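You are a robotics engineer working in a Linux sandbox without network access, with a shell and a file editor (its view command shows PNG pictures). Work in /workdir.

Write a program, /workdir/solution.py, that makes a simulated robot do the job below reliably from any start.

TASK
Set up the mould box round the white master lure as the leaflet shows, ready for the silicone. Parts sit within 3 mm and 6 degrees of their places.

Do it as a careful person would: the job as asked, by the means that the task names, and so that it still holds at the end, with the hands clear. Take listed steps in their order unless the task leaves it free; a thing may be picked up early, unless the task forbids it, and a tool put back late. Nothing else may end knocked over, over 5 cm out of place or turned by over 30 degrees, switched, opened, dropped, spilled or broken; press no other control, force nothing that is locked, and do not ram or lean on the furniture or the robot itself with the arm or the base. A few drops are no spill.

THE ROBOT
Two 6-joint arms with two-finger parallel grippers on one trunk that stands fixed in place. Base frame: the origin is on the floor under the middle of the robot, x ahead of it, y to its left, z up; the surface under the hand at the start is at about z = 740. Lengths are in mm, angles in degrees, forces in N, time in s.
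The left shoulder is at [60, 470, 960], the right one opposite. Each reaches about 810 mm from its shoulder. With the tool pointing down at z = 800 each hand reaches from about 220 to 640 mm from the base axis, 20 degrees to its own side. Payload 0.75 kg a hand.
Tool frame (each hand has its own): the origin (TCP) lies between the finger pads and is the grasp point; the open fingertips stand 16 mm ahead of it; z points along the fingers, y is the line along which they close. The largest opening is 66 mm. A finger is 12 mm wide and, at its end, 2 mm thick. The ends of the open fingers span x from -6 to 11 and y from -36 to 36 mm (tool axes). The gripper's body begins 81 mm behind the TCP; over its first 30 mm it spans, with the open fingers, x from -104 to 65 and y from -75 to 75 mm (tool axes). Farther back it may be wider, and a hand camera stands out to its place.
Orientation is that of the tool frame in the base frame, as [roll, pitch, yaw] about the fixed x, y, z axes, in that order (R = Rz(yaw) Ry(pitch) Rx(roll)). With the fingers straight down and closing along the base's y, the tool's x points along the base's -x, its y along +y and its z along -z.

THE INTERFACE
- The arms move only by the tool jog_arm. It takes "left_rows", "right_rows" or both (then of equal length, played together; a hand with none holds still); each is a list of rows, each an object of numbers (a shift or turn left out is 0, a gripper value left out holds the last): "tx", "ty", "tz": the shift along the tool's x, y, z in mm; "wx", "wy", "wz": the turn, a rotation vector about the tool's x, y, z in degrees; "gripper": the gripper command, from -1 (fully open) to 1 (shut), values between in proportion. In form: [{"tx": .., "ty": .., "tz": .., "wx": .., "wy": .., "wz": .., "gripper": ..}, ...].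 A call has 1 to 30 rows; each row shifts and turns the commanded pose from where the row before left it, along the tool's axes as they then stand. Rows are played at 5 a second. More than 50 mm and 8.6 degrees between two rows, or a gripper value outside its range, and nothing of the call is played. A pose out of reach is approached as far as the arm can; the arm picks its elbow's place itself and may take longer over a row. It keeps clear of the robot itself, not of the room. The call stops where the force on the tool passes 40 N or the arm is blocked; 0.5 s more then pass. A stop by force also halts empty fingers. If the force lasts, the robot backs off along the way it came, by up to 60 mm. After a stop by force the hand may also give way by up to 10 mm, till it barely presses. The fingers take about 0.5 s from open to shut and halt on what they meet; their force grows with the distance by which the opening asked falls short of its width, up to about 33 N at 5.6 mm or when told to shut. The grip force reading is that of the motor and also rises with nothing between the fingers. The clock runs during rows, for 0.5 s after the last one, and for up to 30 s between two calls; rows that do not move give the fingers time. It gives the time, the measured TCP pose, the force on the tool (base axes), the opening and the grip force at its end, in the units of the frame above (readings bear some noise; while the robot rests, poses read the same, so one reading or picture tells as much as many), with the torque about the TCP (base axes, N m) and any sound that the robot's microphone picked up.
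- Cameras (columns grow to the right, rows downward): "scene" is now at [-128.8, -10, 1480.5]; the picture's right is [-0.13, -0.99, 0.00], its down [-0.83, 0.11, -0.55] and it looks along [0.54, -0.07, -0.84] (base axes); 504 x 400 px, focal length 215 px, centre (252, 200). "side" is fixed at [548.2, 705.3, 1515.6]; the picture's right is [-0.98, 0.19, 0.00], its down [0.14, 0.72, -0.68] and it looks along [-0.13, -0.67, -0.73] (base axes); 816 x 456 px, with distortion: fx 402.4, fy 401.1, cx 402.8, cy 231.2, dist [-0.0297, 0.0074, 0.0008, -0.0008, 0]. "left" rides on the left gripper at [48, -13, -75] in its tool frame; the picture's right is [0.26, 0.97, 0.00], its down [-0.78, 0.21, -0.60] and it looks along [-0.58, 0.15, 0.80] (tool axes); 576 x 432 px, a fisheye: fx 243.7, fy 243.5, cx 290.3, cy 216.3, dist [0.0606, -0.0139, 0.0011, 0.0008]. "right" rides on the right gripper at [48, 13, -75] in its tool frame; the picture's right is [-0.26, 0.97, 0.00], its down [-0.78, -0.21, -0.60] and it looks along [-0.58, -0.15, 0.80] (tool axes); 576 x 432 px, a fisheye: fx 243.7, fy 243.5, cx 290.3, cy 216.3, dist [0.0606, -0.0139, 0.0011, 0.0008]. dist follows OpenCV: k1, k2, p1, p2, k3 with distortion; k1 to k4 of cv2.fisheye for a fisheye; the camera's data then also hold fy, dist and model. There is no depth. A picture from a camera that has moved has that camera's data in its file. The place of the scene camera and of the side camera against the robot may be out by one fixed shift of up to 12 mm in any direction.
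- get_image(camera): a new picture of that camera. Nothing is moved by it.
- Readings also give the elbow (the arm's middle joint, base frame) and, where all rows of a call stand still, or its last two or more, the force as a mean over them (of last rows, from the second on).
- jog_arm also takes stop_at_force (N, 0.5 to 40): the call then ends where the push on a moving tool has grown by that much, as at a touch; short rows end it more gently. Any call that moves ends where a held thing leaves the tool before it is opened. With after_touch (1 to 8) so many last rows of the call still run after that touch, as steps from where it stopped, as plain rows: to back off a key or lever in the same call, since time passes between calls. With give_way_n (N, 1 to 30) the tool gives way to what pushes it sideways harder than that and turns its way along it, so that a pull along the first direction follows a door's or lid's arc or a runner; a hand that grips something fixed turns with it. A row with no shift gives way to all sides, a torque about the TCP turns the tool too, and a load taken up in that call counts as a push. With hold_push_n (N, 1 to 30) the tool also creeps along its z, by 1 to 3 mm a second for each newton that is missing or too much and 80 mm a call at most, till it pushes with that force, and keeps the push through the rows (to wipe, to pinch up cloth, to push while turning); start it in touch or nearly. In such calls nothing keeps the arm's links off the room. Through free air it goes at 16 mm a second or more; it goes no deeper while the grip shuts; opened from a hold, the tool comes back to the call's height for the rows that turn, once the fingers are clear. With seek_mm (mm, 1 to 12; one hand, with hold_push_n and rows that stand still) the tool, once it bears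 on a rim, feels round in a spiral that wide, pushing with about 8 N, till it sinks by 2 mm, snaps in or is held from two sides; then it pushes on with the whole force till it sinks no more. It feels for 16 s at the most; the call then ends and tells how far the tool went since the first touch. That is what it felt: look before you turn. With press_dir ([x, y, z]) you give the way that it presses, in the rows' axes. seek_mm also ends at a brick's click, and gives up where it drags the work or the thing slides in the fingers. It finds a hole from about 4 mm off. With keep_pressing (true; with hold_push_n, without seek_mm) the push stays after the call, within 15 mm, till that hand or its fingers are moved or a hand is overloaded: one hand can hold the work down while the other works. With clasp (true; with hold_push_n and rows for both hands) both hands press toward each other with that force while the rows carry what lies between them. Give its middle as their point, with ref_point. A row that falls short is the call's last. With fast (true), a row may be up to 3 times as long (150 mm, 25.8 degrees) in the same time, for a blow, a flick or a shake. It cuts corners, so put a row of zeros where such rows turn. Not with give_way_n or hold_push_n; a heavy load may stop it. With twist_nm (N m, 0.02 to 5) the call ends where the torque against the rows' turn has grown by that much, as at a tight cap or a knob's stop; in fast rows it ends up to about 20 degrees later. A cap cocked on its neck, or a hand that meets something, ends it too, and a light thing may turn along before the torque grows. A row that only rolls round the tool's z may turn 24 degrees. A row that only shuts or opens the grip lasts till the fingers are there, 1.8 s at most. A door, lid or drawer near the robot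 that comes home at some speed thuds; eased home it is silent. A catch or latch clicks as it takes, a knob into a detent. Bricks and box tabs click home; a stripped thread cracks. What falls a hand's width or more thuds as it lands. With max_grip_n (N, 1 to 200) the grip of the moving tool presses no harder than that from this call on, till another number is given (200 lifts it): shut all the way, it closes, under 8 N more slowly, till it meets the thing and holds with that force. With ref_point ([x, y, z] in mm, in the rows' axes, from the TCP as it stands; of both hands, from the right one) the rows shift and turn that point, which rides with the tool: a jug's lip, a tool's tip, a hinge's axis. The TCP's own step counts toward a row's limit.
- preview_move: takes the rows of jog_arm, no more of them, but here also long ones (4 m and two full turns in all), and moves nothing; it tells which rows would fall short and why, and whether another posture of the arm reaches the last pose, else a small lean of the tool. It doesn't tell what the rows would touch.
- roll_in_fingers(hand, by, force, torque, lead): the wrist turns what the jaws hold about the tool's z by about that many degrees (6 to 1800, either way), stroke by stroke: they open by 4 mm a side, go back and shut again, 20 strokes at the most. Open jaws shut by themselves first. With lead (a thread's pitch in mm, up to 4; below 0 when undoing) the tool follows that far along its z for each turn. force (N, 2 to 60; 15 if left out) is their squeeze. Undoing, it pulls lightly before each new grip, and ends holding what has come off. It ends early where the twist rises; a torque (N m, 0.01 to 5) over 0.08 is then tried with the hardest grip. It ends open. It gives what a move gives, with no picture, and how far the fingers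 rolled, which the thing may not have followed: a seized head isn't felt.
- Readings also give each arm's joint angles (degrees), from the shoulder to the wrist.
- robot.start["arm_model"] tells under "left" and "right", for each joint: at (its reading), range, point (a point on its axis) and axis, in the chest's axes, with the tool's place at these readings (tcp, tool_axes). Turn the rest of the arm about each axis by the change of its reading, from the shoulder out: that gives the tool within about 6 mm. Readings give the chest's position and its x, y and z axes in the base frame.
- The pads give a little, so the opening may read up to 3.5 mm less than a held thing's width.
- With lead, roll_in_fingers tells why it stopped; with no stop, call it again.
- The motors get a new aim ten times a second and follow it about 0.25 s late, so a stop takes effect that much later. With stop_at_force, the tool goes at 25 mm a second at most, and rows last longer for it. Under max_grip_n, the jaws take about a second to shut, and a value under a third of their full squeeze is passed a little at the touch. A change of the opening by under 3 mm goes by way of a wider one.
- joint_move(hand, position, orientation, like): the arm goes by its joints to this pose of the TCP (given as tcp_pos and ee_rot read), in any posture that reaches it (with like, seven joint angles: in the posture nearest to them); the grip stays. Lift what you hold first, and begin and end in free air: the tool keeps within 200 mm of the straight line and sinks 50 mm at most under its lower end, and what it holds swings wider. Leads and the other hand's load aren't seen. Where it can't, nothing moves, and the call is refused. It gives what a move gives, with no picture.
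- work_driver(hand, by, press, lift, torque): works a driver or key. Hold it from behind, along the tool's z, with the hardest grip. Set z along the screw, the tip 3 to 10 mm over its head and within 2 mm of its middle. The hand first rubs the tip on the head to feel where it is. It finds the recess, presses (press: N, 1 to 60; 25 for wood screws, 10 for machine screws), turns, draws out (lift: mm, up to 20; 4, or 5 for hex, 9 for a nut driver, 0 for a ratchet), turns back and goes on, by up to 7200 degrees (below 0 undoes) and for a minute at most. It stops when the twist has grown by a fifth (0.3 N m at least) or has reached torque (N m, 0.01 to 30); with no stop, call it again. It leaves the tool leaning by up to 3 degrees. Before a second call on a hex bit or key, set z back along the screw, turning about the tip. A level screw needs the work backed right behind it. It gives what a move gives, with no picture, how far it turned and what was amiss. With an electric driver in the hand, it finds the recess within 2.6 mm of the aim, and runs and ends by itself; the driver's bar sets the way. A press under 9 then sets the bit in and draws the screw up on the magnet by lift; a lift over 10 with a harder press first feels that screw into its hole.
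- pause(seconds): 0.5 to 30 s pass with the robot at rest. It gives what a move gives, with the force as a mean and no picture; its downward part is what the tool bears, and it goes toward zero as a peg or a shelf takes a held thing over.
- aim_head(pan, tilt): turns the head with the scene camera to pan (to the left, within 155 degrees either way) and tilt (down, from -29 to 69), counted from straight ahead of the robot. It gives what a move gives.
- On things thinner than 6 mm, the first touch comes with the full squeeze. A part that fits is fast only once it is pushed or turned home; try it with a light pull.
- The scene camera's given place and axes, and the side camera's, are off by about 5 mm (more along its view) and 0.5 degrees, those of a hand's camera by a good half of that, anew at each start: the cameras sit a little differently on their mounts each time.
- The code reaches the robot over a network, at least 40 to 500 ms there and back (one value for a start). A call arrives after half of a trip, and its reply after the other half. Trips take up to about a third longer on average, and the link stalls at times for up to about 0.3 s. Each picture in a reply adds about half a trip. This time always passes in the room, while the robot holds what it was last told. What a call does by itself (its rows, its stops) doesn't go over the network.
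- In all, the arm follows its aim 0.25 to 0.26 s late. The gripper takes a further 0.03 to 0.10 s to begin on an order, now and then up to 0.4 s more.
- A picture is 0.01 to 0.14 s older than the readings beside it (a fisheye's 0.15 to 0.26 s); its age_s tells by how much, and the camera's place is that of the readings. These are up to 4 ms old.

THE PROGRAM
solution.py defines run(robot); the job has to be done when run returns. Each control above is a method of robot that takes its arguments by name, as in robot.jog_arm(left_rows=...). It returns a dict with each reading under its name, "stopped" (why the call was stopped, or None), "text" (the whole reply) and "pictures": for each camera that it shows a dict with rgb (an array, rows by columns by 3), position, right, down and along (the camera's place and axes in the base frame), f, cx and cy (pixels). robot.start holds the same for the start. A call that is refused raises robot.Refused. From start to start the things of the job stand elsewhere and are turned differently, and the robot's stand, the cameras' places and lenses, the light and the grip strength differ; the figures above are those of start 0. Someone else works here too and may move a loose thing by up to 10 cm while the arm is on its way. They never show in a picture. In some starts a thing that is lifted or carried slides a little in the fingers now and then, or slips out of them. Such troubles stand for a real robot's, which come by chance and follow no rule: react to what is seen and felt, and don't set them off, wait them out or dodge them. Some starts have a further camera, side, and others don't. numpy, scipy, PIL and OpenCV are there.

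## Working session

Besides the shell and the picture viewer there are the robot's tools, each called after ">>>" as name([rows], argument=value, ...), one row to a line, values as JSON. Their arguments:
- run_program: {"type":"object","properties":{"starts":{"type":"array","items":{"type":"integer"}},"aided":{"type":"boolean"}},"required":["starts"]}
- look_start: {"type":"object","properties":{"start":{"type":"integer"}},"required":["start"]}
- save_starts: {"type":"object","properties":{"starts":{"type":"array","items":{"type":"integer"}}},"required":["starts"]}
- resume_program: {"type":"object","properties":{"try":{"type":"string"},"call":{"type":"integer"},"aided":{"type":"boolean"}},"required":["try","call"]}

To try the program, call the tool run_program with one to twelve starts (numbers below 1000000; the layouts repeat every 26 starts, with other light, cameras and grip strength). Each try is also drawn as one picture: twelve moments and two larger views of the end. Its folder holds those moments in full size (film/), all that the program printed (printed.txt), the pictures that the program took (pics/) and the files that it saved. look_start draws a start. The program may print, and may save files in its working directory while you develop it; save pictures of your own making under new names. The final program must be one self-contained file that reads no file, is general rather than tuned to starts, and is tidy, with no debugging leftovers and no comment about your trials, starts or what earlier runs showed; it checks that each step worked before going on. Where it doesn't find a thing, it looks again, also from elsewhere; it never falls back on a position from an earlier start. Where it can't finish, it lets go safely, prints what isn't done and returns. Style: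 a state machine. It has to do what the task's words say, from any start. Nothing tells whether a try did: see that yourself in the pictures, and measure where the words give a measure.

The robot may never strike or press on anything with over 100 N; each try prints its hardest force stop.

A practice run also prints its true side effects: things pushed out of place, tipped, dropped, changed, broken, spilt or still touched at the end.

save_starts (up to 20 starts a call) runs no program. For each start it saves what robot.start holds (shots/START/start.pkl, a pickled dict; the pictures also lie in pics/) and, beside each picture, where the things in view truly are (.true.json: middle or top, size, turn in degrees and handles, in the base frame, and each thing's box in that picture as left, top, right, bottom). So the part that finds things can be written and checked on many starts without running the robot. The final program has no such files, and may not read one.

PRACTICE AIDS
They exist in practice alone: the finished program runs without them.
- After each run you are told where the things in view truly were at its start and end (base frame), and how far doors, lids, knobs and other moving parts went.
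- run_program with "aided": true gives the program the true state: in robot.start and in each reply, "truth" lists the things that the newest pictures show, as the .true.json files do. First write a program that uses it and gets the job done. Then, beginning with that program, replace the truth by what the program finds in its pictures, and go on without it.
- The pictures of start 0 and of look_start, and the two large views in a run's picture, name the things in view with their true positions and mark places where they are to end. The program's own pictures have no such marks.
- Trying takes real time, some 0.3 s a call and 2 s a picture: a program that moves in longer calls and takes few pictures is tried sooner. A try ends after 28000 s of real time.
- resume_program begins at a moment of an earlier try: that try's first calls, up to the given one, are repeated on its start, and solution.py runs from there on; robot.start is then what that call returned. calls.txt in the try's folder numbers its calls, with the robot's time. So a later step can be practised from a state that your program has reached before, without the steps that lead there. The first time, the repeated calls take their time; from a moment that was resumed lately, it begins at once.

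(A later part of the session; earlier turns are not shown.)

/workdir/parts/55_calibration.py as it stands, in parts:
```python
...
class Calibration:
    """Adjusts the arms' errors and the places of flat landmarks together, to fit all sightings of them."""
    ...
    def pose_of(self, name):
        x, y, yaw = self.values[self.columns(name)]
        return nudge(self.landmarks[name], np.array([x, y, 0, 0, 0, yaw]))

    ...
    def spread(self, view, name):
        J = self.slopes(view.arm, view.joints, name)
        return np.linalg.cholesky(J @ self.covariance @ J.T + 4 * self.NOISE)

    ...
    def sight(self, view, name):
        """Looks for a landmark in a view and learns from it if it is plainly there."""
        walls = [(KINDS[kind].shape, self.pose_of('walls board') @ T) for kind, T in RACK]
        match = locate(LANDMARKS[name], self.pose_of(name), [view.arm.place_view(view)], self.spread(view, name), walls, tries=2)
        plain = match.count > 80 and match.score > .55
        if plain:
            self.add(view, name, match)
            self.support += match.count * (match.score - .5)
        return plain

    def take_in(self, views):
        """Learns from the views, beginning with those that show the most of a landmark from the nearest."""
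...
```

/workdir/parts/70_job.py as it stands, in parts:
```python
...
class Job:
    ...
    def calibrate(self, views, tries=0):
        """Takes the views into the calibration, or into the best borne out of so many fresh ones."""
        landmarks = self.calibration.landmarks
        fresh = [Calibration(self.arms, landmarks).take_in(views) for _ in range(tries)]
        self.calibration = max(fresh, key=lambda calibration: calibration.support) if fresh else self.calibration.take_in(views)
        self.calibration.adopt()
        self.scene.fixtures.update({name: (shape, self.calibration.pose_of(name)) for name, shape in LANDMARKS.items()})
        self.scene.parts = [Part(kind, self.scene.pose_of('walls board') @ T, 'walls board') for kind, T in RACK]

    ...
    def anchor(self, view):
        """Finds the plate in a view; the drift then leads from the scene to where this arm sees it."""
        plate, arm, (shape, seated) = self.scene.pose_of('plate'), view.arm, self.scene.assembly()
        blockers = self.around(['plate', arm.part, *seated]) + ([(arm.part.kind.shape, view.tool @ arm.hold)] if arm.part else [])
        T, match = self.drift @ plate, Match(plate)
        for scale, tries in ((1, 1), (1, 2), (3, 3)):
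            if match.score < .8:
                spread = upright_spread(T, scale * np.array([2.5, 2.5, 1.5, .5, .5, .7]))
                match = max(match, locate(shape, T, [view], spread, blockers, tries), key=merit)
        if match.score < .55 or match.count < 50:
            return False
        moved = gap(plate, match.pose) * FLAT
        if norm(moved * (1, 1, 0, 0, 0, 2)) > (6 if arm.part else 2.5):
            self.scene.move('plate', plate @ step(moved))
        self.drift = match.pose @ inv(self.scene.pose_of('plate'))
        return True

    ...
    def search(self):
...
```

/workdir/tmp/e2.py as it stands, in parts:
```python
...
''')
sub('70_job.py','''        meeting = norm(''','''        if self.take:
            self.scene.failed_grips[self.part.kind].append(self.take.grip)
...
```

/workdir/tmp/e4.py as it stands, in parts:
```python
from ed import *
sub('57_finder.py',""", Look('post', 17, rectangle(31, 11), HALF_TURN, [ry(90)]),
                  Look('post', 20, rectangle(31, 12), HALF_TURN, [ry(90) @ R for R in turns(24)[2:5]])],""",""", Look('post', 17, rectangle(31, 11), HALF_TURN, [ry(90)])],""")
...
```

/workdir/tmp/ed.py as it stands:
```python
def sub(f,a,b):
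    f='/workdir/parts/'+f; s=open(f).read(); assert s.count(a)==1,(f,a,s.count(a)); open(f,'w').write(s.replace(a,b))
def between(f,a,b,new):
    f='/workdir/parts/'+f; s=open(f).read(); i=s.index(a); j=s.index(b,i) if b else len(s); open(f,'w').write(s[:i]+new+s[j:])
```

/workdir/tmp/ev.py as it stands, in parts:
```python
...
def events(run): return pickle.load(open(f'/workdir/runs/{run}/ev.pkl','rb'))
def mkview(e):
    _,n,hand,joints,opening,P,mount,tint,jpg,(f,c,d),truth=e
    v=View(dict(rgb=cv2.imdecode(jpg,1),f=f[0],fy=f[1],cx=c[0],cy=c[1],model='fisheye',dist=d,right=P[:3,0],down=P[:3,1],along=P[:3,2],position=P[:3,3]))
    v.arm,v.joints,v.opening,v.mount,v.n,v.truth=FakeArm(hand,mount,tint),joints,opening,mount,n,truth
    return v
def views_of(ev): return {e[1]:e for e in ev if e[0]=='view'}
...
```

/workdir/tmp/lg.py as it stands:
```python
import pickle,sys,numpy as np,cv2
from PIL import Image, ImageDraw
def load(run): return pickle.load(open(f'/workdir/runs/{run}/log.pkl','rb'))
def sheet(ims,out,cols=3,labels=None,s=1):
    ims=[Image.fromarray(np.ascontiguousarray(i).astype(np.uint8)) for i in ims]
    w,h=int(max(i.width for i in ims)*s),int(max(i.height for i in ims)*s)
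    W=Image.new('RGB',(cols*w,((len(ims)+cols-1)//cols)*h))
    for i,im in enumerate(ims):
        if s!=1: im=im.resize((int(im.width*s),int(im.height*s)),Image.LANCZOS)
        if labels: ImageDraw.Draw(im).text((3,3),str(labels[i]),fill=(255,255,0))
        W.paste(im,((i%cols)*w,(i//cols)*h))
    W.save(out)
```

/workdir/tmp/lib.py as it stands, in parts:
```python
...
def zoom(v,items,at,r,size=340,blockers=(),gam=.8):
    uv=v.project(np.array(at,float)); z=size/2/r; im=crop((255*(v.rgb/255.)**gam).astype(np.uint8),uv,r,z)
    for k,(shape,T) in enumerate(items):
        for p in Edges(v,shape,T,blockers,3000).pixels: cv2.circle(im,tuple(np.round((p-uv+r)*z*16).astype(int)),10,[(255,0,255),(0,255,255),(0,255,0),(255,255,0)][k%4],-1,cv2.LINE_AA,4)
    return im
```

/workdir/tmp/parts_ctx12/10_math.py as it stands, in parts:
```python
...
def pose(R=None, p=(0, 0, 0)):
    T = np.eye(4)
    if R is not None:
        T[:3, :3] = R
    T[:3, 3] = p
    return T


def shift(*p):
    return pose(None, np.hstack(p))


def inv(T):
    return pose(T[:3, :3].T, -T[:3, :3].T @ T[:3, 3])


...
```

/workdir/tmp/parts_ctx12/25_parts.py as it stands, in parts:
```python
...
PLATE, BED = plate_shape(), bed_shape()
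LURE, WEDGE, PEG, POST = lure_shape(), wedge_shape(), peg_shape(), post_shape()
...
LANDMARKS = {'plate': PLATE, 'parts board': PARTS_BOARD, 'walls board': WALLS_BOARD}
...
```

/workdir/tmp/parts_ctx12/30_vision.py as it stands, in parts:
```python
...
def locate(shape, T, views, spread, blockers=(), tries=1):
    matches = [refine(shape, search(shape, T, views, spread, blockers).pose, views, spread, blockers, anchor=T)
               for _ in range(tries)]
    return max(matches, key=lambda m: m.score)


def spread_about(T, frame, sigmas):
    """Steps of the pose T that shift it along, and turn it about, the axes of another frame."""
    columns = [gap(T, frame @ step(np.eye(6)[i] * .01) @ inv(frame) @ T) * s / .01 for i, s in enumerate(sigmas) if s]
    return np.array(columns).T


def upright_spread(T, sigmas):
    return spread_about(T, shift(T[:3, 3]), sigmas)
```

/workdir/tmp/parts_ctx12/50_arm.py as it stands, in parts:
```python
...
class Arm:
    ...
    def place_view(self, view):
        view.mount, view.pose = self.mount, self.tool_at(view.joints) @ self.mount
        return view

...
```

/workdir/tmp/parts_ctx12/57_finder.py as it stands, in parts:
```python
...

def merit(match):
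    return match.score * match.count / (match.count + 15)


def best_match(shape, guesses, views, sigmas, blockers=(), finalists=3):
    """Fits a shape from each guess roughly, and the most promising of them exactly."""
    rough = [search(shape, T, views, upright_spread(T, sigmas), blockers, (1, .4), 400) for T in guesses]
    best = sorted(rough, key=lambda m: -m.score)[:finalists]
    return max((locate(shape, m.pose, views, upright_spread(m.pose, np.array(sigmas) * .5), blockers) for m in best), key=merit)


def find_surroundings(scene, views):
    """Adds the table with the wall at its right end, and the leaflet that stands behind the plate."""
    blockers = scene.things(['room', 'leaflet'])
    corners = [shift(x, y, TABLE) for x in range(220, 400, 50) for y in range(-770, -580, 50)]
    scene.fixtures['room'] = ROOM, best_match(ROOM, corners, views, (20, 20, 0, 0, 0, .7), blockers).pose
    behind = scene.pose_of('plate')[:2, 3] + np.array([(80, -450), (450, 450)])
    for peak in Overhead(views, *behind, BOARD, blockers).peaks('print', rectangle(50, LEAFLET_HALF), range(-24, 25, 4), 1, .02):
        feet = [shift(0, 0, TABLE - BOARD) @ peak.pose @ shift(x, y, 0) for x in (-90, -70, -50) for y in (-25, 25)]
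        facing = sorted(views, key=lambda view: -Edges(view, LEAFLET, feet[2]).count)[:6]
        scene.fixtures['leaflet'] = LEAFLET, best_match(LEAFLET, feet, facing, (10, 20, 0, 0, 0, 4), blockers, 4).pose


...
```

```bash
cd /workdir; cp -r parts tmp/parts_ctx13; cat tmp/ed.py; cat tmp/lib.py | head -20; ls runs 2>/dev/null | head; ls -d */ ; python3 tmp/sv.py 022_start46 noparts log
```

```text
def sub(f,a,b):
    f='/workdir/parts/'+f; s=open(f).read(); assert s.count(a)==1,(f,a,s.count(a)); open(f,'w').write(s.replace(a,b))
def between(f,a,b,new):
    f='/workdir/parts/'+f; s=open(f).read(); i=s.index(a); j=s.index(b,i) if b else len(s); open(f,'w').write(s[:i]+new+s[j:])
import glob,os,sys,pickle,time
sys.path.insert(0,'/workdir/tmp')
for _f in sorted(glob.glob('/workdir/parts/[0-8]*.py')): exec(compile(open(_f).read(),_f,'exec'))
from lg import load,sheet
np.set_printoptions(suppress=True,linewidth=200,precision=2)
def reading(r,h): return pose(Rotation.from_euler('xyz', r[h + '_ee_rot'], degrees=True).as_matrix(), r[h + '_tcp_pos'])
def draw(v,items,z=2,im=None,col=(255,0,255),blockers=(),gam=.8):
    if im is None: im=cv2.resize((255*(v.rgb/255.)**gam).astype(np.uint8),None,fx=z,fy=z,interpolation=cv2.INTER_CUBIC)
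    for shape,T in items:
        for p in Edges(v,shape,T,blockers,3000).pixels: cv2.circle(im,tuple(np.round(((p+.5)*z-.5)*16).astype(int)),10,col,-1,cv2.LINE_AA,4)
    return im
def crop(im,uv,r,z):
    M=np.array([[z,0,(r-uv[0])*z],[0,z,(r-uv[1])*z]],float); return cv2.warpAffine(im,M,(int(2*r*z),int(2*r*z)),flags=cv2.INTER_CUBIC)
def zoom(v,items,at,r,size=340,blockers=(),gam=.8):
    uv=v.project(np.array(at,float)); z=size/2/r; im=crop((255*(v.rgb/255.)**gam).astype(np.uint8),uv,r,z)
    for k,(shape,T) in enumerate(items):
        for p in Edges(v,shape,T,blockers,3000).pixels: cv2.circle(im,tuple(np.round((p-uv+r)*z*16).astype(int)),10,[(255,0,255),(0,255,255),(0,255,0),(255,255,0)][k%4],-1,cv2.LINE_AA,4)
    return im
003_start0
004_start0
004_start6
005_start1
005_start10
005_start11
005_start14
005_start16
005_start18
005_start2
__pycache__/
exp/
parts/
pics/
runs/
shots/
src/
start0/
tmp/
  p10 right plate 0.90/496 [ 1.31  0.86 -1.16  0.22  4.44 -0.95] [-1.24 -0.14 -0.32  3.07 -2.53  0.53]
  p12 right plate 0.93/376 [-5.35 -8.19 -1.06 -0.14  0.46 -0.09] [-1.4  -0.36  0.02  3.37 -2.75 -2.16]
  p11 right plate 0.83/346 [-1.39  0.89 -0.71 -0.11  0.12  0.01] [-1.38  0.12 -0.7   3.11 -2.49 -2.29]
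  p7 right walls board 0.74/418 [19.41 12.47 -0.07  0.01 -0.04 -0.56] [-1.74  0.12 -0.71  3.11 -2.48 -2.29]
  p5 left parts board 0.91/454 [ 2.29 -5.01 -3.12 -0.58  0.71  1.02] [ 0.24 -0.31  0.11 -0.93  0.15  0.05]
  p9 right plate 0.94/143 [ 1.03 -0.22  0.26 -0.01  0.06  0.01] [-1.77  0.18 -0.84  3.1  -2.45 -2.4 ]
  p4 left plate 0.90/294 [ 5.24 17.62  1.81 -0.01  0.09  0.38] [-0.47  0.59 -1.19 -1.01  0.55  0.04]
  p8 right walls board 0.85/307 [-0.34  0.44 -0.67  0.11 -0.08  0.07] [-0.7  -0.01 -0.69  3.16 -2.48 -2.47]
  p12 right walls board 0.76/500 [ 0.71 -0.47 -0.4   0.06 -0.21  0.02] [-0.68  0.01 -0.82  3.15 -2.38 -2.43]
  p4 left parts board 0.89/306 [ 0.15  1.42 -0.32 -0.07  0.04  0.13] [-0.37  0.21 -0.57 -1.07  0.37  0.33]
  p8 right plate 0.82/182 [ 0.12  0.82 -0.18  0.    0.   -0.05] [-0.51  0.02 -0.88  3.19 -2.35 -2.41]
  p3 left parts board 0.83/271 [-0.77 -0.22 -0.83  0.05  0.18  0.01] [-0.36  0.32 -0.78 -0.87  0.42  0.28]
  p6 left parts board 0.82/294 [ 0.36 -1.06 -0.22  0.16 -0.05  0.01] [-0.32  0.23 -0.61 -0.93  0.22  0.33]
  p9 right walls board 0.67/346 [ 0.06  1.04  0.92 -0.07 -0.09  0.1 ] [-0.62  0.07 -0.93  3.24 -2.29 -2.47]
  p11 right walls board 0.72/500 [ 0.68  0.26 -0.29 -0.09 -0.05  0.05] [-0.62  0.05 -0.9   3.25 -2.3  -2.45]
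  p10 right walls board 0.79/310 [ 0.37 -0.63  0.46 -0.07 -0.05  0.08] [-0.6   0.06 -0.9   3.24 -2.34 -2.43]
  p10 right parts board 0.70/314 [ 0.72 -0.92 -1.6  -0.2   0.09  0.04] [-0.57 -0.09 -0.81  3.22 -2.38 -2.4 ]
  p2 left parts board 0.87/269 [ 0.2   0.53 -0.36 -0.09 -0.01 -0.04] [-0.35  0.28 -0.55 -0.88  0.23  0.28]
  p16 right plate 0.62/394 [-0.31 17.77 -5.77  3.47  1.69  2.07] [-0.38  0.47 -1.59  2.4  -1.61 -2.44]
  p10 right plate 0.62/496 [-4.07 -3.51  2.74 -0.23  1.08 -0.44] [-0.29  0.55 -1.47  3.04 -2.41 -1.42]
  p15 right plate 0.62/395 [0.02 0.36 0.47 0.03 0.05 0.17] [-0.32  0.61 -1.48  3.1  -2.37 -1.58]
  p13 left plate 0.90/401 [13.6  12.13 -2.65  0.5   0.21  0.03] [ 0.43  0.86 -1.92 -1.31  1.88  1.86]
  p14 left plate 0.92/343 [-4.49  6.39 -0.21  1.07 -0.26 -1.85] [-0.06  0.44 -0.61 -0.91  0.45  0.9 ]
  p12 right plate 0.58/382 [-3.64 -5.96  1.06 -0.5   0.43 -0.18] [ 0.75  0.12 -0.76  3.21 -2.55 -2.1 ]
  p11 right plate 0.66/345 [-0.5   0.95 -0.33 -0.22  0.13  0.11] [ 0.71  0.22 -0.83  3.12 -2.54 -2.17]
  p7 right walls board 0.71/491 [20.12 30.53  0.33  0.01 -0.14  1.39] [ 0.68  0.17 -0.79  3.11 -2.55 -2.16]
  p5 left parts board 0.90/454 [ 8.77 -2.65  0.03  0.13 -0.06  2.2 ] [ 0.09  0.77 -0.93 -0.93  0.47  1.54]
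  p9 right plate 0.57/158 [-0.01 -0.56  0.49 -0.05  0.03  0.07] [ 0.64  0.25 -0.83  3.09 -2.53 -2.21]
  p4 left plate 0.88/296 [ 0.37 -7.41  1.45 -0.11  0.09  0.08] [-0.18  0.89 -1.14 -0.87  0.48  0.42]
  p8 right walls board 0.86/333 [-0.46  1.58 -1.46  0.25 -0.11  0.12] [-0.01  0.13 -0.83  3.17 -2.49 -2.29]
  p12 right walls board 0.76/500 [ 0.14 -0.35 -0.81  0.12 -0.2   0.03] [-0.    0.16 -0.9   3.13 -2.45 -2.26]
  p4 left parts board 0.89/306 [ 0.03 -0.05 -0.9  -0.14  0.14  0.1 ] [-0.2   0.75 -1.1  -0.83  0.49  0.42]
  p8 right plate 0.56/194 [-3.21 -0.33 -1.12 -0.05 -0.03  0.06] [-0.01  0.21 -0.7   3.19 -2.49 -2.24]
  p13 left parts board 0.80/377 [-0.55  0.63 -1.31 -0.25  0.19 -0.08] [-0.18  0.8  -0.95 -0.86  0.47  0.4 ]
  p3 left parts board 0.83/271 [ 0.43 -0.8  -0.26 -0.01  0.13  0.05] [-0.19  0.82 -1.01 -0.87  0.46  0.33]
  p6 left parts board 0.83/294 [ 0.73 -1.19 -0.24  0.05 -0.02  0.01] [-0.18  0.78 -0.96 -0.89  0.41  0.33]
  p9 right walls board 0.65/342 [ 0.12  1.28  0.47 -0.04 -0.07  0.14] [-0.09  0.3  -0.74  3.24 -2.46 -2.31]
  p11 right walls board 0.73/500 [ 0.19 -0.53  0.13 -0.11 -0.04  0.09] [-0.1   0.24 -0.75  3.25 -2.46 -2.33]
  p10 right walls board 0.79/308 [ 0.02 -0.73  0.44 -0.07 -0.04  0.07] [-0.08  0.22 -0.75  3.24 -2.49 -2.31]
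  p2 left parts board 0.87/270 [ 0.58  0.26 -0.05 -0.11  0.02  0.01] [-0.2   0.73 -0.89 -0.9   0.4   0.33]
  p16 right walls board 0.76/290 [-0.71  0.2   0.27 -0.09 -0.18  0.05] [-0.09  0.19 -0.78  3.23 -2.44 -2.31]
  p15 right walls board 0.60/300 [-0.54 -0.61  0.26 -0.03 -0.04 -0.07] [-0.09  0.21 -0.85  3.22 -2.37 -2.31]
  p14 left parts board 0.68/170 [-0.08  0.45  0.01  0.01  0.02  0.03] [-0.22  0.7  -0.91 -0.9   0.44  0.33]
  p16 right plate 0.90/394 [20.76 18.4  -5.87  2.94  1.84  2.19] [-1.53  0.5  -1.34  2.53 -1.19 -2.6 ]
  p10 right plate 0.90/496 [-6.73 -3.37  0.17  0.31  1.52 -0.76] [-1.27  0.4  -1.22  3.   -2.46 -1.38]
  p15 right plate 0.95/395 [ 0.56  0.56  0.17 -0.01  0.09  0.14] [-1.3   0.35 -1.05  3.07 -2.49 -1.53]
  p13 left plate 0.90/401 [ 0.19 15.87 -2.66  0.49  0.29  1.03] [-1.   -0.3   0.3   0.03 -0.39 -1.23]
  p14 left plate 0.91/343 [ 2.99 -4.8   4.32 -0.84  0.43  1.12] [-0.53  0.02 -0.26 -0.88  0.42  0.04]
  p12 right plate 0.92/376 [-0.83 -1.67 -0.21 -0.24  0.16 -0.07] [-0.3   0.1  -0.74  3.15 -2.46 -2.29]
  p11 right plate 0.83/346 [-0.1   0.63 -0.19 -0.14  0.16  0.07] [-0.33  0.11 -0.74  3.09 -2.47 -2.31]
  p7 right walls board 0.72/425 [19.51 19.74  0.06  0.01 -0.03  0.56] [-0.35  0.1  -0.73  3.09 -2.48 -2.31]
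  p5 left parts board 0.91/454 [ 8.75  3.05 -1.54 -0.02  0.24  1.44] [-0.42  0.33 -0.66 -0.92  0.48  0.36]
  p9 right plate 0.94/143 [ 0.8  -0.23  0.1  -0.02  0.08  0.05] [-0.39  0.12 -0.83  3.08 -2.42 -2.4 ]
  p4 left plate 0.88/294 [ 0.17 -1.16  0.18 -0.01  0.02  0.05] [-0.49  0.37 -0.7  -0.91  0.47  0.21]
  p8 right walls board 0.85/309 [-0.4   0.44 -0.54  0.09 -0.08  0.05] [-0.5   0.02 -0.79  3.11 -2.39 -2.43]
  p12 right walls board 0.77/500 [ 0.74 -0.37 -0.27  0.02 -0.16  0.  ] [-0.49  0.03 -0.84  3.12 -2.38 -2.41]
  p4 left parts board 0.89/306 [ 0.14  0.33 -0.03 -0.04  0.12  0.09] [-0.48  0.31 -0.61 -0.9   0.46  0.26]
  p8 right plate 0.82/182 [ 0.03  0.8  -0.27  0.01  0.   -0.02] [-0.43  0.05 -0.87  3.15 -2.38 -2.38]
  p13 left parts board 0.74/377 [ 0.16  0.66 -0.15 -0.08 -0.01  0.01] [-0.48  0.25 -0.54 -0.9   0.45  0.27]
  p3 left parts board 0.82/271 [-0.36 -0.69 -0.57  0.    0.18  0.01] [-0.47  0.21 -0.62 -0.86  0.46  0.23]
  p6 left parts board 0.83/294 [ 0.13 -1.47 -0.48  0.14 -0.03  0.05] [-0.45  0.24 -0.64 -0.88  0.42  0.25]
  p9 right walls board 0.67/346 [ 0.01  1.14  0.97 -0.08 -0.09  0.1 ] [-0.48  0.12 -0.88  3.19 -2.37 -2.43]
  p11 right walls board 0.72/500 [ 0.71  0.31 -0.16 -0.12 -0.06  0.03] [-0.47  0.09 -0.86  3.2  -2.38 -2.4 ]
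  p10 right walls board 0.79/310 [ 0.34 -0.51  0.44 -0.09 -0.05  0.07] [-0.45  0.09 -0.87  3.2  -2.39 -2.38]
  p10 right parts board 0.70/314 [ 0.27 -0.93 -1.74 -0.21  0.11  0.1 ] [-0.46 -0.08 -0.78  3.17 -2.42 -2.35]
  p2 left parts board 0.87/269 [ 0.   -0.15 -0.1  -0.07  0.04 -0.02] [-0.43  0.3  -0.65 -0.87  0.42  0.23]
  p16 right walls board 0.77/295 [-0.74  0.61  0.22 -0.1  -0.15  0.06] [-0.47 -0.13 -0.79  3.17 -2.38 -2.36]
  p15 right walls board 0.59/300 [-0.45 -0.24  0.18 -0.03 -0.02 -0.04] [-0.48 -0.12 -0.83  3.17 -2.35 -2.36]
  p14 left parts board 0.63/170 [ 0.18  0.38  0.18  0.   -0.01  0.04] [-0.43  0.32 -0.69 -0.88  0.44  0.24]
  p16 right plate 0.90/394 [20.76 18.4  -5.86  2.94  1.84  2.19] [-1.53  0.5  -1.34  2.54 -1.19 -2.6 ]
  p10 right plate 0.90/496 [-6.73 -3.37  0.16  0.31  1.52 -0.76] [-1.27  0.4  -1.22  3.   -2.46 -1.38]
  p15 right plate 0.95/395 [ 0.56  0.56  0.17 -0.01  0.09  0.14] [-1.3   0.35 -1.05  3.07 -2.49 -1.53]
  p13 left plate 0.91/401 [ 0.19 15.87 -2.66  0.49  0.29  1.03] [-1.   -0.3   0.3   0.03 -0.39 -1.23]
  p14 left plate 0.91/343 [ 2.99 -4.81  4.33 -0.84  0.43  1.12] [-0.53  0.02 -0.26 -0.88  0.42  0.04]
  p12 right plate 0.92/376 [-0.83 -1.67 -0.21 -0.24  0.16 -0.07] [-0.3   0.1  -0.74  3.15 -2.46 -2.29]
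  p11 right plate 0.83/346 [-0.09  0.63 -0.19 -0.14  0.16  0.07] [-0.33  0.11 -0.74  3.09 -2.47 -2.31]
  p7 right walls board 0.71/424 [19.51 19.74  0.03  0.01 -0.02  0.56] [-0.35  0.1  -0.73  3.09 -2.47 -2.31]
  p5 left parts board 0.91/454 [ 8.76  3.04 -1.53 -0.03  0.25  1.44] [-0.43  0.33 -0.66 -0.92  0.48  0.36]
  p9 right plate 0.94/143 [ 0.8  -0.23  0.1  -0.02  0.08  0.05] [-0.39  0.12 -0.83  3.08 -2.41 -2.4 ]
  p4 left plate 0.88/294 [ 0.18 -1.15  0.18 -0.01  0.02  0.05] [-0.49  0.37 -0.7  -0.91  0.47  0.21]
  p8 right walls board 0.85/311 [-0.4   0.43 -0.54  0.09 -0.08  0.05] [-0.5   0.03 -0.8   3.11 -2.39 -2.43]
  p12 right walls board 0.77/500 [ 0.74 -0.38 -0.27  0.02 -0.16  0.  ] [-0.48  0.03 -0.85  3.12 -2.38 -2.41]
  p4 left parts board 0.89/306 [ 0.14  0.32 -0.01 -0.04  0.12  0.08] [-0.48  0.31 -0.62 -0.9   0.46  0.26]
  p8 right plate 0.82/182 [ 0.01  0.8  -0.26  0.01  0.   -0.02] [-0.43  0.05 -0.87  3.15 -2.38 -2.38]
  p13 left parts board 0.74/377 [ 0.16  0.66 -0.16 -0.08 -0.    0.01] [-0.48  0.25 -0.54 -0.9   0.45  0.27]
  p3 left parts board 0.82/271 [-0.36 -0.7  -0.57  0.    0.18  0.01] [-0.47  0.21 -0.63 -0.86  0.46  0.23]
  p6 left parts board 0.83/294 [ 0.14 -1.47 -0.48  0.14 -0.03  0.05] [-0.46  0.24 -0.64 -0.88  0.42  0.25]
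  p9 right walls board 0.67/346 [ 0.    1.15  0.98 -0.09 -0.09  0.1 ] [-0.48  0.12 -0.89  3.19 -2.37 -2.43]
  p11 right walls board 0.73/500 [ 0.71  0.31 -0.16 -0.12 -0.05  0.03] [-0.47  0.1  -0.86  3.2  -2.38 -2.4 ]
  p10 right walls board 0.79/310 [ 0.34 -0.51  0.43 -0.09 -0.05  0.07] [-0.45  0.1  -0.88  3.2  -2.39 -2.39]
  p10 right parts board 0.71/314 [ 0.27 -0.93 -1.74 -0.21  0.11  0.1 ] [-0.46 -0.08 -0.78  3.17 -2.42 -2.36]
  p2 left parts board 0.87/269 [-0.   -0.14 -0.1  -0.07  0.04 -0.02] [-0.43  0.3  -0.65 -0.87  0.42  0.23]
  p16 right walls board 0.77/294 [-0.73  0.61  0.23 -0.1  -0.15  0.06] [-0.47 -0.12 -0.79  3.17 -2.38 -2.36]
  p15 right walls board 0.59/300 [-0.45 -0.24  0.17 -0.03 -0.02 -0.04] [-0.48 -0.12 -0.83  3.17 -2.35 -2.36]
  p14 left parts board 0.62/170 [ 0.19  0.37  0.19  0.   -0.01  0.04] [-0.43  0.32 -0.69 -0.88  0.44  0.24]
  p17 right walls board 0.77/357 [-2.01  0.18 -0.36 -0.02 -0.04  0.03] [-0.45 -0.14 -0.75  3.16 -2.44 -2.29]
022_start46 27s 17 views 27 res 0.6 1.2 plate [9. 6.] 0.4 | bed 
```

```bash
cd /workdir/tmp; cat > e1.py <<'E'
from ed import *
sub('30_vision.py','''def spread_about(T, frame''','''def merit(match):
    return match.score * match.count / (match.count + 15)


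def best_match(shape, guesses, views, sigmas, blockers=(), finalists=3):
    """Fits a shape from each guess roughly, and the most promising of them exactly."""
    rough = [search(shape, T, views, upright_spread(T, sigmas), blockers, (1, .4), 400) for T in guesses]
    best = sorted(rough, key=lambda m: -m.score)[:finalists]
    return max((locate(shape, m.pose, views, upright_spread(m.pose, np.array(sigmas) * .5), blockers) for m in best), key=merit)


def slid_lengthwise(shape, match, views, blockers):
    """The match or a plainly better one some way along a long shape, whose side edges fit anywhere."""
    if not .4 < match.score < .8:
        return match
    rival = best_match(shape, [match.pose @ shift(x, 0, 0) for x in range(-36, 37, 8)], views, (4, 4, 1.5, .5, .5, .7), blockers, 2)
    return rival if merit(rival) > merit(match) + .12 else match


def spread_about(T, frame''')
between('57_finder.py','def merit(match)','def find_surroundings','')
sub('55_calibration.py','''        match = locate(LANDMARKS[name], self.pose_of(name), [view.arm.place_view(view)], self.spread(view, name), walls, tries=2)
''','''        match = locate(LANDMARKS[name], self.pose_of(name), [view.arm.place_view(view)], self.spread(view, name), walls, tries=2)
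        match = slid_lengthwise(PLATE, match, [view], walls) if name == 'plate' else match
''')
sub('70_job.py','''        if match.score < .55 or match.count < 50:''','''        match = slid_lengthwise(shape, match, [view], blockers)
        if match.score < .55 or match.count < 50:''')
sub('70_job.py','''        """Takes the views into the calibration, or into the best borne out of so many fresh ones."""
        landmarks = self.calibration.landmarks
        fresh = [Calibration(self.arms, landmarks).take_in(views) for _ in range(tries)]
        self.calibration = max(fresh, key=lambda calibration: calibration.support) if fresh else self.calibration.take_in(views)
''','''        """Takes the views into the calibration, or into the best borne out of so many fresh ones."""
        landmarks = {name: self.calibration.pose_of(name) for name in LANDMARKS}
        fresh = [Calibration(self.arms, landmarks).take_in(views) for _ in range(tries)]
        self.calibration = max(fresh, key=lambda calibration: calibration.support) if fresh else self.calibration.take_in(views)
''')
E
python3 e1.py; cd ..; python3 tmp/sv.py 022_start46 noparts log | grep -v board | awk '{print $1,$2,$3,$4}' | tr '\n' ';'
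```

```text
p10 right plate 0.90/496;p12 right plate 0.93/376;p11 right plate 0.83/346;p9 right plate 0.94/143;p4 left plate 0.90/294;p8 right plate 0.82/182;p15 right plate 0.96/395;p13 left plate 0.90/401;p10 right plate 0.90/496;p16 right plate 0.90/394;p14 left plate 0.90/343;p11 right plate 0.83/346;p12 right plate 0.92/376;p4 left plate 0.88/294;p9 right plate 0.94/143;p8 right plate 0.82/182;p15 right plate 0.96/395;p13 left plate 0.90/401;p10 right plate 0.90/496;p16 right plate 0.90/394;p14 left plate 0.90/343;p11 right plate 0.83/346;p12 right plate 0.92/376;p4 left plate 0.88/294;p9 right plate 0.94/143;p8 right plate 0.82/182;p15 right plate 0.96/395;p13 left plate 0.90/401;p10 right plate 0.90/496;p16 right plate 0.90/394;p14 left plate 0.90/343;p11 right plate 0.83/346;p12 right plate 0.92/376;p4 left plate 0.88/294;p9 right plate 0.94/143;p8 right plate 0.82/182;022_start46 26s 17 views;
```

```bash
cd /workdir/tmp; cat > e1.py <<'E'
from ed import *
sub('70_job.py','''        landmarks = {name: self.calibration.pose_of(name) for name in LANDMARKS}
        fresh = [Calibration(self.arms, landmarks).take_in(views) for _ in range(tries)]
''','''        guesses = [self.calibration.landmarks, {name: self.calibration.pose_of(name) for name in LANDMARKS}]
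        fresh = [Calibration(self.arms, guesses[i % 2]).take_in(views) for i in range(tries)]
''')
E
python3 e1.py; cd ..; sed -n 284,310p parts/70_job.py; grep -n -A28 "CHOOSE wedge" runs/022_start38/log.txt | cut -c1-220 | head -70
```

```text
            if end and above > 3.2:
                return False
        return True

    def tap_in(self, seat):
        """Lowers the part until it enters, taking new aim each time that it meets a rim."""
        kind, stands = self.part.kind, []
        height = kind.rims[0]
        for tap, depth in enumerate(TAP_DEPTHS):
            if norm(gap(shift(TIP), self.arm.hold @ self.leave.grip @ shift(TIP))) > 10:
                raise Setback(f'the {kind.name} has slid in the fingers')
            sight = self.arm.tool[:3, :3] @ unit(self.arm.hold[:3, 3] - self.arm.mount[:3, 3]) * (1, 1, 0)
            target = shift(rz(137 * tap) @ X * .1 * tap * (tap > 2) + sight * depth * (PEG.radius / kind.shape.radius) ** .6) @ seat
            if not kind.wall or height < kind.rims[0]:
                self.hover(target, height + 3)
                self.sink(target, height)
            elif self.feed_in(target):
                self.sink(target, height - 10)
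            seat = self.observe_seat()
            height = -self.offset(seat)[2]
            stands += [height] * int(height < kind.rims[-1] - 3.2)
            centred = not kind.drop or norm(self.offset(seat)[:2]) < 1.2 + .4 * tap
            if height < kind.rims[-1] / (2 + 2 * kind.wall) + kind.drop and centred or len(stands) > 2 and np.ptp(stands[-3:]) < 1.5:
                return
            height = kind.rims[0] if tap % 4 == 3 else min([rim for rim in kind.rims if rim > height - 3] or kind.rims[:1])
        self.place = None
        raise Setback(f'the {kind.name} would not go into its place')
32: 238.3 c94 CHOOSE wedge [370.1 156.2 758.4] -> [83.9  0.0] l tilt-35 o33[2 0 0]   cpu 65
33- 250.2 c98 APPROACH GRASP p32 0.60/68 [369.2 156.7 758.6] [374.0, 158.0, 759.0]
34- 265.9 c107 GRASP p34 hold [ 0.9  0.4  0.1  0.4 -0.1 -0.3] 0.71/105 0.71,0.72, o14.8 F 31.8
35- 273.6 c109   obs p35 [ 1.5 -0.7 42.9  0.1  0.7 -0.4] 0.88/262 hold [ 3.0  0.3  0.7 -0.0 -0.5 -0.1] 0.71/116 0.77,0.78, o14.0 TRUE [ 1.4 -0.2 43.5] t2
36- 276.2 c111   obs p36 [-1.6  1.0 20.3 -0.1 -0.7  0.2] 0.88/211 hold [ 4.3  0.2 -3.7  0.2 -0.1 -0.1] 0.60/116 0.78,0.79, SLID o14.0 TRUE [-0.6  0.8 16.5] t2
37- 282.9 c114     hover [-1.4  0.4  6.8  0.0  0.3 -0.0]
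38- 284.1 c115     sink  [-0.3 -0.1  5.6 -0.0 -0.2  0.2] F [-12.2, 13.5, 7.3]
39- 284.1 c116   obs p37 [-0.7 -0.0  5.6 -0.0 -0.2  0.2] 0.93/188 hold [ 4.2  0.2 -3.9  0.2 -0.1 -0.1] 0.72/95 0.76,0.78, o14.0 TRUE [ 0.4 -1.2  1.5] t2
40- 291.1 c119     hover [ 0.2  1.3 10.4 -0.0 -0.0  0.1]
41- 292.3 c120     sink  [ 3.4 -1.2 12.1 -0.5 -0.6  0.1] F [-12.7, 14.9, 10.1]
42- 292.3 c121   obs p38 [ 4.0 -2.0 11.5  0.5 -0.4  0.7] 0.90/194 hold [ 4.9  0.4 -3.0  0.7 -0.8 -0.3] 0.59/118 0.69,0.82, o13.7 TRUE [ 4.4 -1.2  9.5] t17
43- 299.4 c124     hover [ 1.1 -1.4  8.9 -0.1  0.0 -0.1]
44- 300.8 c125     sink  [ 1.1 -1.3  5.9 -0.3 -0.3 -0.1] F [2.4, -3.6, 6.5]
45- 300.8 c126   obs p39 [ 1.3 -1.2  5.5 -0.5 -0.1 -0.5] 0.92/194 hold [ 4.9  0.4 -2.7  0.4 -0.7 -0.1] 0.62/100 0.68,0.86, o13.7 TRUE [ 1.4 -1.2  3.5] t16
46- 303.8 c127     hover [ 0.8 -0.6 10.0  0.1 -0.1  0.0]
47- 305.3 c128     sink  [ 1.2 -0.6  5.9 -0.2 -0.4  0.0] F [3.1, -5.0, 4.8]
48- 305.3 c129   obs p40 [ 1.3 -0.9  5.3  0.0 -0.6  0.2] 0.93/193 hold [ 4.8  0.4 -2.5  0.5 -0.8 -0.2] 0.63/99 0.74,0.84, o13.7 TRUE [ 1.4 -0.2  3.5] t16
49- 312.3 c132     hover [ 0.0 -0.5  8.6 -0.0  0.1  0.1]
50- 313.7 c133     sink  [ 0.1 -0.7  5.5 -0.3 -0.3 -0.1] F [2.4, -3.6, 5.3]
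51- 313.7 c134   obs p41 [-0.2 -0.5  5.7 -0.3 -0.1  0.3] 0.91/190 hold [ 5.0  0.4 -3.0  0.6 -0.9 -0.6] 0.74/99 0.70,0.83, o13.7 TRUE [ 0.4 -0.2  2.5] t14
52- 316.6 c135     hover [ 0.6 -0.9  8.6 -0.0  0.1  0.1]
53- 318.0 c136     sink  [ 0.6 -1.0  5.7 -0.2 -0.3 -0.1] F [2.0, -4.3, 8.9]
54- 318.0 c137   obs p42 [ 0.3 -0.5  6.0 -0.5 -0.4 -0.1] 0.95/191 hold [ 5.1  0.3 -3.5  0.4 -0.7 -0.7] 0.75/100 0.76,0.76, o13.7 TRUE [ 1.4 -0.2  2.5] t9
55- 325.1 c140     hover [ 1.0 -1.8 10.5 -0.4 -0.2 -0.1]
56- 326.6 c141     sink  [ 1.2 -2.6 10.2 -0.6 -0.4 -0.2] F [-2.3, 0.9, 7.7]
57- 326.6 c142   obs p43 [ 1.1 -2.4  9.9 -0.2 -0.8 -0.4] 0.94/193 hold [ 4.7  0.3 -3.6  0.5 -0.6 -0.4] 0.68/118 0.69,0.71, o13.7 TRUE [ 2.4 -2.2  6.5] t0
58- 333.8 c145     hover [ 0.8  0.7 10.1  0.0 -0.1  0.1]
59- 335.3 c146     sink  [ 1.7 -2.1  9.8 -0.6 -0.8  0.1] F [2.4, -2.8, 7.9]
60- 335.3 c147   obs p44 [ 1.9 -2.2 10.1 -0.6 -0.8 -0.1] 0.95/190 hold [ 5.3  0.2 -3.9  0.4 -0.6 -0.3] 0.74/118 0.72,0.80, o13.7 TRUE [ 3.4 -2.2  5.5] t3
--
80: 406.3 c182 CHOOSE wedge [433.7 291.2 758.5] -> [83.9  0.0] l tilt-35 o33[2 0 0]   cpu 79
81- 416.9 c186 APPROACH GRASP p53 0.76/112 [433.9 290.7 758.6] [439.0, 292.0, 759.0]
82- 429.4 c195 GRASP p55 hold [ 0.8  0.2 -1.0 -0.2 -0.8  0.5] 0.73/104 0.72,0.72, o15.2 F 32.5
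83- 434.3 c196 CARRY SET_DOWN l tilt-36 o27[ 2  0 -1] [383.9 242.5 758.5] 
84- 434.3 c197     look p56 hold [ 2.9  0.4  0.4  0.5 -0.4 -0.4] 0.83/116 0.80,0.77, o14.0
85- 443.4 c202 SET_DOWN CHECK p56
86- 443.4 c203 CHECK wedge CHOOSE p57 0.76/118 TRUE [ 0.4 -2.0  0.7] t0
87: 443.4 c203 CHOOSE wedge [383.4 242.6 758.5] -> [83.9  0.0] l tilt-35 o33[2 0 0]   cpu 82
88- 448.1 c206 APPROACH GRASP p58 0.73/119 [383.6 242.4 758.5] [388.0, 243.0, 759.0]
89- 460.8 c215 GRASP p60 hold [ 0.4  0.3 -2.0 -0.2 -0.3  0.3] 0.77/110 0.74,0.78, o15.2 F 31.6
90- 465.6 c216 CARRY SET_DOWN l tilt-35 o27[ 3  0 -2] [376.0 198.1 758.5] 
91- 465.6 c217     look p61 hold [ 0.4  0.3 -1.9 -0.3 -0.1  0.2] 0.75/110 0.76,0.75, o15.2
92- 474.6 c222 SET_DOWN CHECK p61
93- 474.6 c223 CHECK wedge CHOOSE p62 0.26/87 TRUE [ 1.1 -1.2  0.8] t0
94: 474.6 c223 CHOOSE wedge [374.6 198.8 758.5] -> [83.9  0.0] l tilt-35 o33[2 0 0]   cpu 86
95- 480.6 c226 APPROACH GRASP p63 0.71/112 [375.0 198.8 758.6] [380.0, 200.0, 759.0]
96- 493.6 c235 GRASP p65 hold [ 1.5  0.2 -0.6 -0.6  0.5  0.4] 0.73/105 0.75,0.76, o14.8 F 32.0
97- 499.6 c236 CARRY SET_DOWN l tilt-35 o27[ 1  0 -1] [427.6 453.1 749.5] 
98- 499.6 c237     look p66 hold [ 1.5  0.2 -0.5 -0.5  0.1  0.6] 0.70/105 0.72,0.74, o14.8
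99- 508.5 c242 SET_DOWN CHECK p66
100- 508.5 c243 CHECK wedge CHOOSE p67 0.68/117 TRUE [ 0.0 -1.3 -1.0] t0
101: 508.5 c243 CHOOSE wedge [427.7 453.9 751.2] -> [83.9  0.0] l tilt-35 o33[2 0 0]   cpu 89
102- 513.4 c246 APPROACH GRASP p68 0.39/76 [427.6 453.1 751.1] [432.0, 455.0, 750.0]
103- 527.4 c255 GRASP p70 hold [ 0.7  0.4  1.1  1.0  0.8 -0.5] 0.84/107 0.81,0.82, o14.4 F 31.7
104- 537.0 c258   obs p71 [-4.4 -0.8 42.2  0.7  0.8  0.0] 0.91/277 hold [ 0.6  0.7 -0.1  0.8  0.4 -0.8] 0.64/106 0.69,0.80, o14.4 TRUE [-3.6 -0.2 40.5] t1
105- 539.7 c260   obs p72 [ 1.7  1.2 14.1 -0.1  0.3  0.2] 0.87/226 hold [ 1.1  0.4  1.1  0.5 -0.0 -1.1] 0.63/102 0.72,0.73, o14.4 TRUE [ 1.4  1.8 13.5] t1
106- 542.8 c261     hover [-0.4  0.6  8.2 -0.2  0.0 -0.1]
107- 545.4 c263     sink  [ 0.4 -0.5  1.2 -0.1  0.0 -0.1] F [-9.0, 9.5, 3.8]
108- 545.4 c264   obs p73 [-0.1 -0.1 -0.0 -0.0 -0.8 -0.1] 0.93/197 hold [ 0.2  0.5  1.3  0.9  0.7 -0.8] 0.66/88 0.76,0.76, o14.4 TRUE [ 0.4 -0.2  0.5] t0
109- 550.2 c267   judge wedge True 0.75/104 [ 0.8 -0.6  0.1  0.0  0.5  0.5] [1.0 0.3] 0.82/379 TRUE [ 0.4 -0.2  0.5] t0
110- 550.2 c267 CHECK wedge CHOOSE p74 0.75/104 TRUE [ 0.4 -0.2  0.5] t0
111- 550.2 c267 CHOOSE peg [309.8 161.2 759.6] -> [ 66.2 -19.0] r tilt-25 o24[0 0 2]   cpu 94
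112- 568.8 c272 APPROACH GRASP p75 1.00/49 [310.2 161.0 759.5] [314.0, 163.0, 759.0]
113- 581.3 c281 GRASP p77 hold [ 0.6 -0.1 -1.7 -0.0 -0.2 -0.0] 0.99/36 0.99,0.96, o7.4 F 32.0
114- 593.6 c284   obs p78 [-1.4 -1.5 42.3  1.0 -0.6  0.0] 0.92/500 hold [ 0.6 -0.3 -2.0 -0.1 -0.0 -0.1] 0.70/36 0.76,0.81, o7.4 TRUE [-1.2 -0.5 43.0] t1
115- 596.5 c286   obs p79 [ 0.6 -0.7 17.6  0.0  0.2 -0.0] 0.93/490 hold [ 0.6  0.2 -1.6  0.2 -0.1  0.1] 0.59/34 0.79,0.81, o7.4 TRUE [ 0.8 -0.5 19.0] t1
116- 603.5 c289     hover [-0.7  0.3 10.5  0.2 -0.0 -0.0]
117- 604.9 c290     sink  [ 1.1  1.0  9.0  0.4 -0.6  0.0] F [-6.4, -4.3, 2.6]
118- 604.9 c291   obs p80 [ 1.4  0.9  8.7  0.2 -0.7  0.0] 0.93/471 hold [ 0.5  0.2 -1.6  0.1 -0.2  0.1] 0.67/33 0.77,0.78, o7.4 TRUE [ 1.8  1.5 10.0] t0
119- 607.8 c292     hover [ 0.4  0.7 11.4  0.1 -0.1  0.0]
```

```bash
cd /workdir; for r in runs/02[0-2]*; do echo "== $r"; awk '/CHOOSE wedge/{f=1} /CHOOSE peg/{f=0} f' $r/log.txt | grep -E "CHOOSE|GRASP|SETBACK|CHECK|obs" | awk '{ if ($3=="CHOOSE") printf "%s %s %s %s | ", $4,$(NF-8),$(NF-7),$(NF-6); else if ($3=="obs") {printf "o"; if ($0 ~ /SLID/) printf "S"} else if ($0 ~ /SETBACK/) printf " SETBACK "; else if ($3=="GRASP") {printf "G"; if ($0 ~ /SLID/) printf "S"} else if ($3=="CHECK") printf " C "}'; echo; done 2>&1 | paste - - | cut -c1-200
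```

```text
== runs/020_start26	wedge [83.9 0.0] l | Gooooo C 
== runs/020_start27	wedge [83.9 0.0] r | G C wedge [83.9 0.0] r | Gooo C 
== runs/020_start28	wedge [83.9 0.0] l | GSooo C 
== runs/020_start30	wedge [83.9 0.0] l | Gooo C 
== runs/020_start31	wedge [83.9 0.0] r | Gooo C 
== runs/020_start34	wedge [83.9 0.0] l | Gooo C 
== runs/020_start35	wedge [83.9 0.0] l | Gooo C 
== runs/020_start63	wedge [83.9 0.0] l | Gooo C 
== runs/021_start21	wedge o33[2 0 0] | G C wedge [83.9 0.0] r | Gooo C 
== runs/021_start23	wedge o33[2 0 0] | G C wedge [83.9 0.0] r | Gooo C 
== runs/021_start25	wedge o33[2 0 0] | G C wedge [83.9 0.0] r | Gooo C 
== runs/021_start53	wedge [83.9 0.0] r | GoooSoo SETBACK  C wedge [83.9 0.0] r | GoSo SETBACK  C wedge [83.9 0.0] r | GoSo SETBACK  C wedge [83.9 0.0] r |  SETBACK wedge [83.9 0.0] r | GS C wedge [83.
== runs/021_start56	wedge [83.9 0.0] l | Gooo C 
== runs/021_start60	wedge o33[2 0 0] | G C wedge [83.9 0.0] r | Gooo C 
== runs/021_start74	wedge o33[2 0 0] | G C wedge [83.9 0.0] r | Gooo C 
== runs/021_start76	wedge [83.9 0.0] r | Gooo C 
== runs/022_start36	wedge o33[2 0 0] | G C wedge [83.9 0.0] r | Gooo C 
== runs/022_start38	wedge [83.9 0.0] l | GooSoooooooooooo SETBACK  C wedge [83.9 0.0] l | G C wedge [83.9 0.0] l | G C wedge [83.9 0.0] l | G C wedge [83.9 0.0] l | Gooo C 
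== runs/022_start40	wedge o44[0 0 0] | G C wedge [83.9 0.0] r | Goooo C 
== runs/022_start43	wedge [83.9 0.0] l | GSooo SETBACK wedge [83.9 0.0] l |  SETBACK SETBACK no way was | wedge o44[0 0 0] |  SETBACK SETBACK no way was | wedge [83.9 0.0] l | GS C wedge [83.9 0.0] l 
== runs/022_start46	wedge [83.9 0.0] r | G C wedge [83.9 0.0] r | Gooo C 
== runs/022_start79	wedge [83.9 0.0] r | G C wedge [83.9 0.0] r | Gooo C 
== runs/022_start82	wedge [83.9 0.0] l | G C wedge [83.9 0.0] l | Goooo C 
== runs/022_start86	wedge [83.9 0.0] l | Goooooo C 
```

```bash
cd /workdir; cat tmp/ev.py; python3 tmp/at.py 022_start38 wedge 45 34 35 36 37 55 71 2>&1 | tail -3; cat tmp/at.py
```

```text
"""usage: ev.py RUN p1 p2 ... [z=zoom r=radius]  -> tmp/a.png : logged views with the fits drawn"""
import sys; sys.path.insert(0,'/workdir/tmp')
from lib import *
class FakeArm:
    def __init__(s,hand,mount,tint): s.hand,s.mount,s.tint=hand,mount,tint
    def place_view(s,v): return v
SH={n:k.shape for n,k in KINDS.items()}|LANDMARKS|{'room':ROOM,'leaflet':LEAFLET,'assembly':PLATE}
def events(run): return pickle.load(open(f'/workdir/runs/{run}/ev.pkl','rb'))
def mkview(e):
    _,n,hand,joints,opening,P,mount,tint,jpg,(f,c,d),truth=e
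    v=View(dict(rgb=cv2.imdecode(jpg,1),f=f[0],fy=f[1],cx=c[0],cy=c[1],model='fisheye',dist=d,right=P[:3,0],down=P[:3,1],along=P[:3,2],position=P[:3,3]))
    v.arm,v.joints,v.opening,v.mount,v.n,v.truth=FakeArm(hand,mount,tint),joints,opening,mount,n,truth
    return v
def views_of(ev): return {e[1]:e for e in ev if e[0]=='view'}
def show(spec,out='/workdir/tmp/a.png',r=None,cols=3,plain=False,size=480):
    ims,labs=[],[]
    for run,ns in spec:
        ev=events(run); V=views_of(ev)
        for n in ns:
            if n not in V: continue
            v=mkview(V[n]); last={}
            for e in ev:
                if e[0]=='match' and e[1]==n and e[2]: last[e[2]]=e
            items=[] if plain else [(SH[k],v.pose@inv(e[7])@e[4]) for k,e in last.items()]
            if r: ims.append(zoom(v,items,apply(v.tool,TIP),r,size))
            else:
                im=None
                for i,it in enumerate(items): im=draw(v,[it],1,im,[(255,0,255),(0,255,255),(0,255,0),(255,255,0)][i%4])
                ims.append(im if im is not None else draw(v,[],1))
            labs.append(f'{run} p{n} {v.arm.hand} '+' '.join('%s %.2f/%d'%(k,e[5],e[6]) for k,e in last.items()))
    sheet(ims,out,cols,labs)
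if __name__=='__main__':
    spec,kw=[],{}
    for a in sys.argv[1:]:
        if '=' in a: k,x=a.split('='); kw[k]=eval(x)
        elif 'start' in a: spec.append((a,[]))
        else: spec[-1][1].append(int(a))
    show(spec,**kw)
"""at.py RUN name r pics... : crops about the true place of a part, with the last fit"""
from ev import *
run,name,r=sys.argv[1],sys.argv[2],float(sys.argv[3]); ev=events(run); V=views_of(ev); ims,labs=[],[]
for n in map(int,sys.argv[4:]):
    v=mkview(V[n]); ts=[t for t in v.truth if name in t['name']]
    if not ts: continue
    t=min(ts,key=lambda t:norm(v.eye-t['centre'])); ms=[e for e in ev if e[0]=='match' and e[1]==n and e[2] and e[2].split()[-1] in name]
    e=max(ms,key=lambda e:e[5]*e[6]/(e[6]+15)) if ms else None
    ims.append(zoom(v,[(SH[e[2]],v.pose@inv(e[7])@e[4])] if e else [],t['centre'],r,300)); labs.append('p%d t%d d%.0f %s'%(n,t['tilt'],norm(v.eye-t['centre']),'%.2f/%d'%e[5:7] if e else ''))
sheet(ims,'/workdir/tmp/a.png',5,labs)
```

```bash
cd /workdir; cat > tmp/w1.py <<'E'
from ev import *
ims,labs=[],[]
for run,ns in (('022_start38',(34,35,36,37,55,71)),('022_start79',()),):
    ev=events(run); V=views_of(ev)
    for n in ns:
        v=mkview(V[n]); ms=[e for e in ev if e[0]=='match' and e[1]==n and e[2]=='wedge']
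        P=lambda e:v.pose@inv(e[7])@e[4]
        at=P(ms[0])[:3,3]
        ims.append(zoom(v,[],at,55,400)); labs.append('p%d'%n)
        ims.append(zoom(v,[(WEDGE,P(ms[0])),(WEDGE,P(ms[1]))],at,55,400)); labs.append('firm %.2f slid %.2f'%(ms[0][5],ms[1][5]))
sheet(ims,'/workdir/tmp/a.png',4,labs)
E
python3 tmp/w1.py
```

```text
(no output)
```

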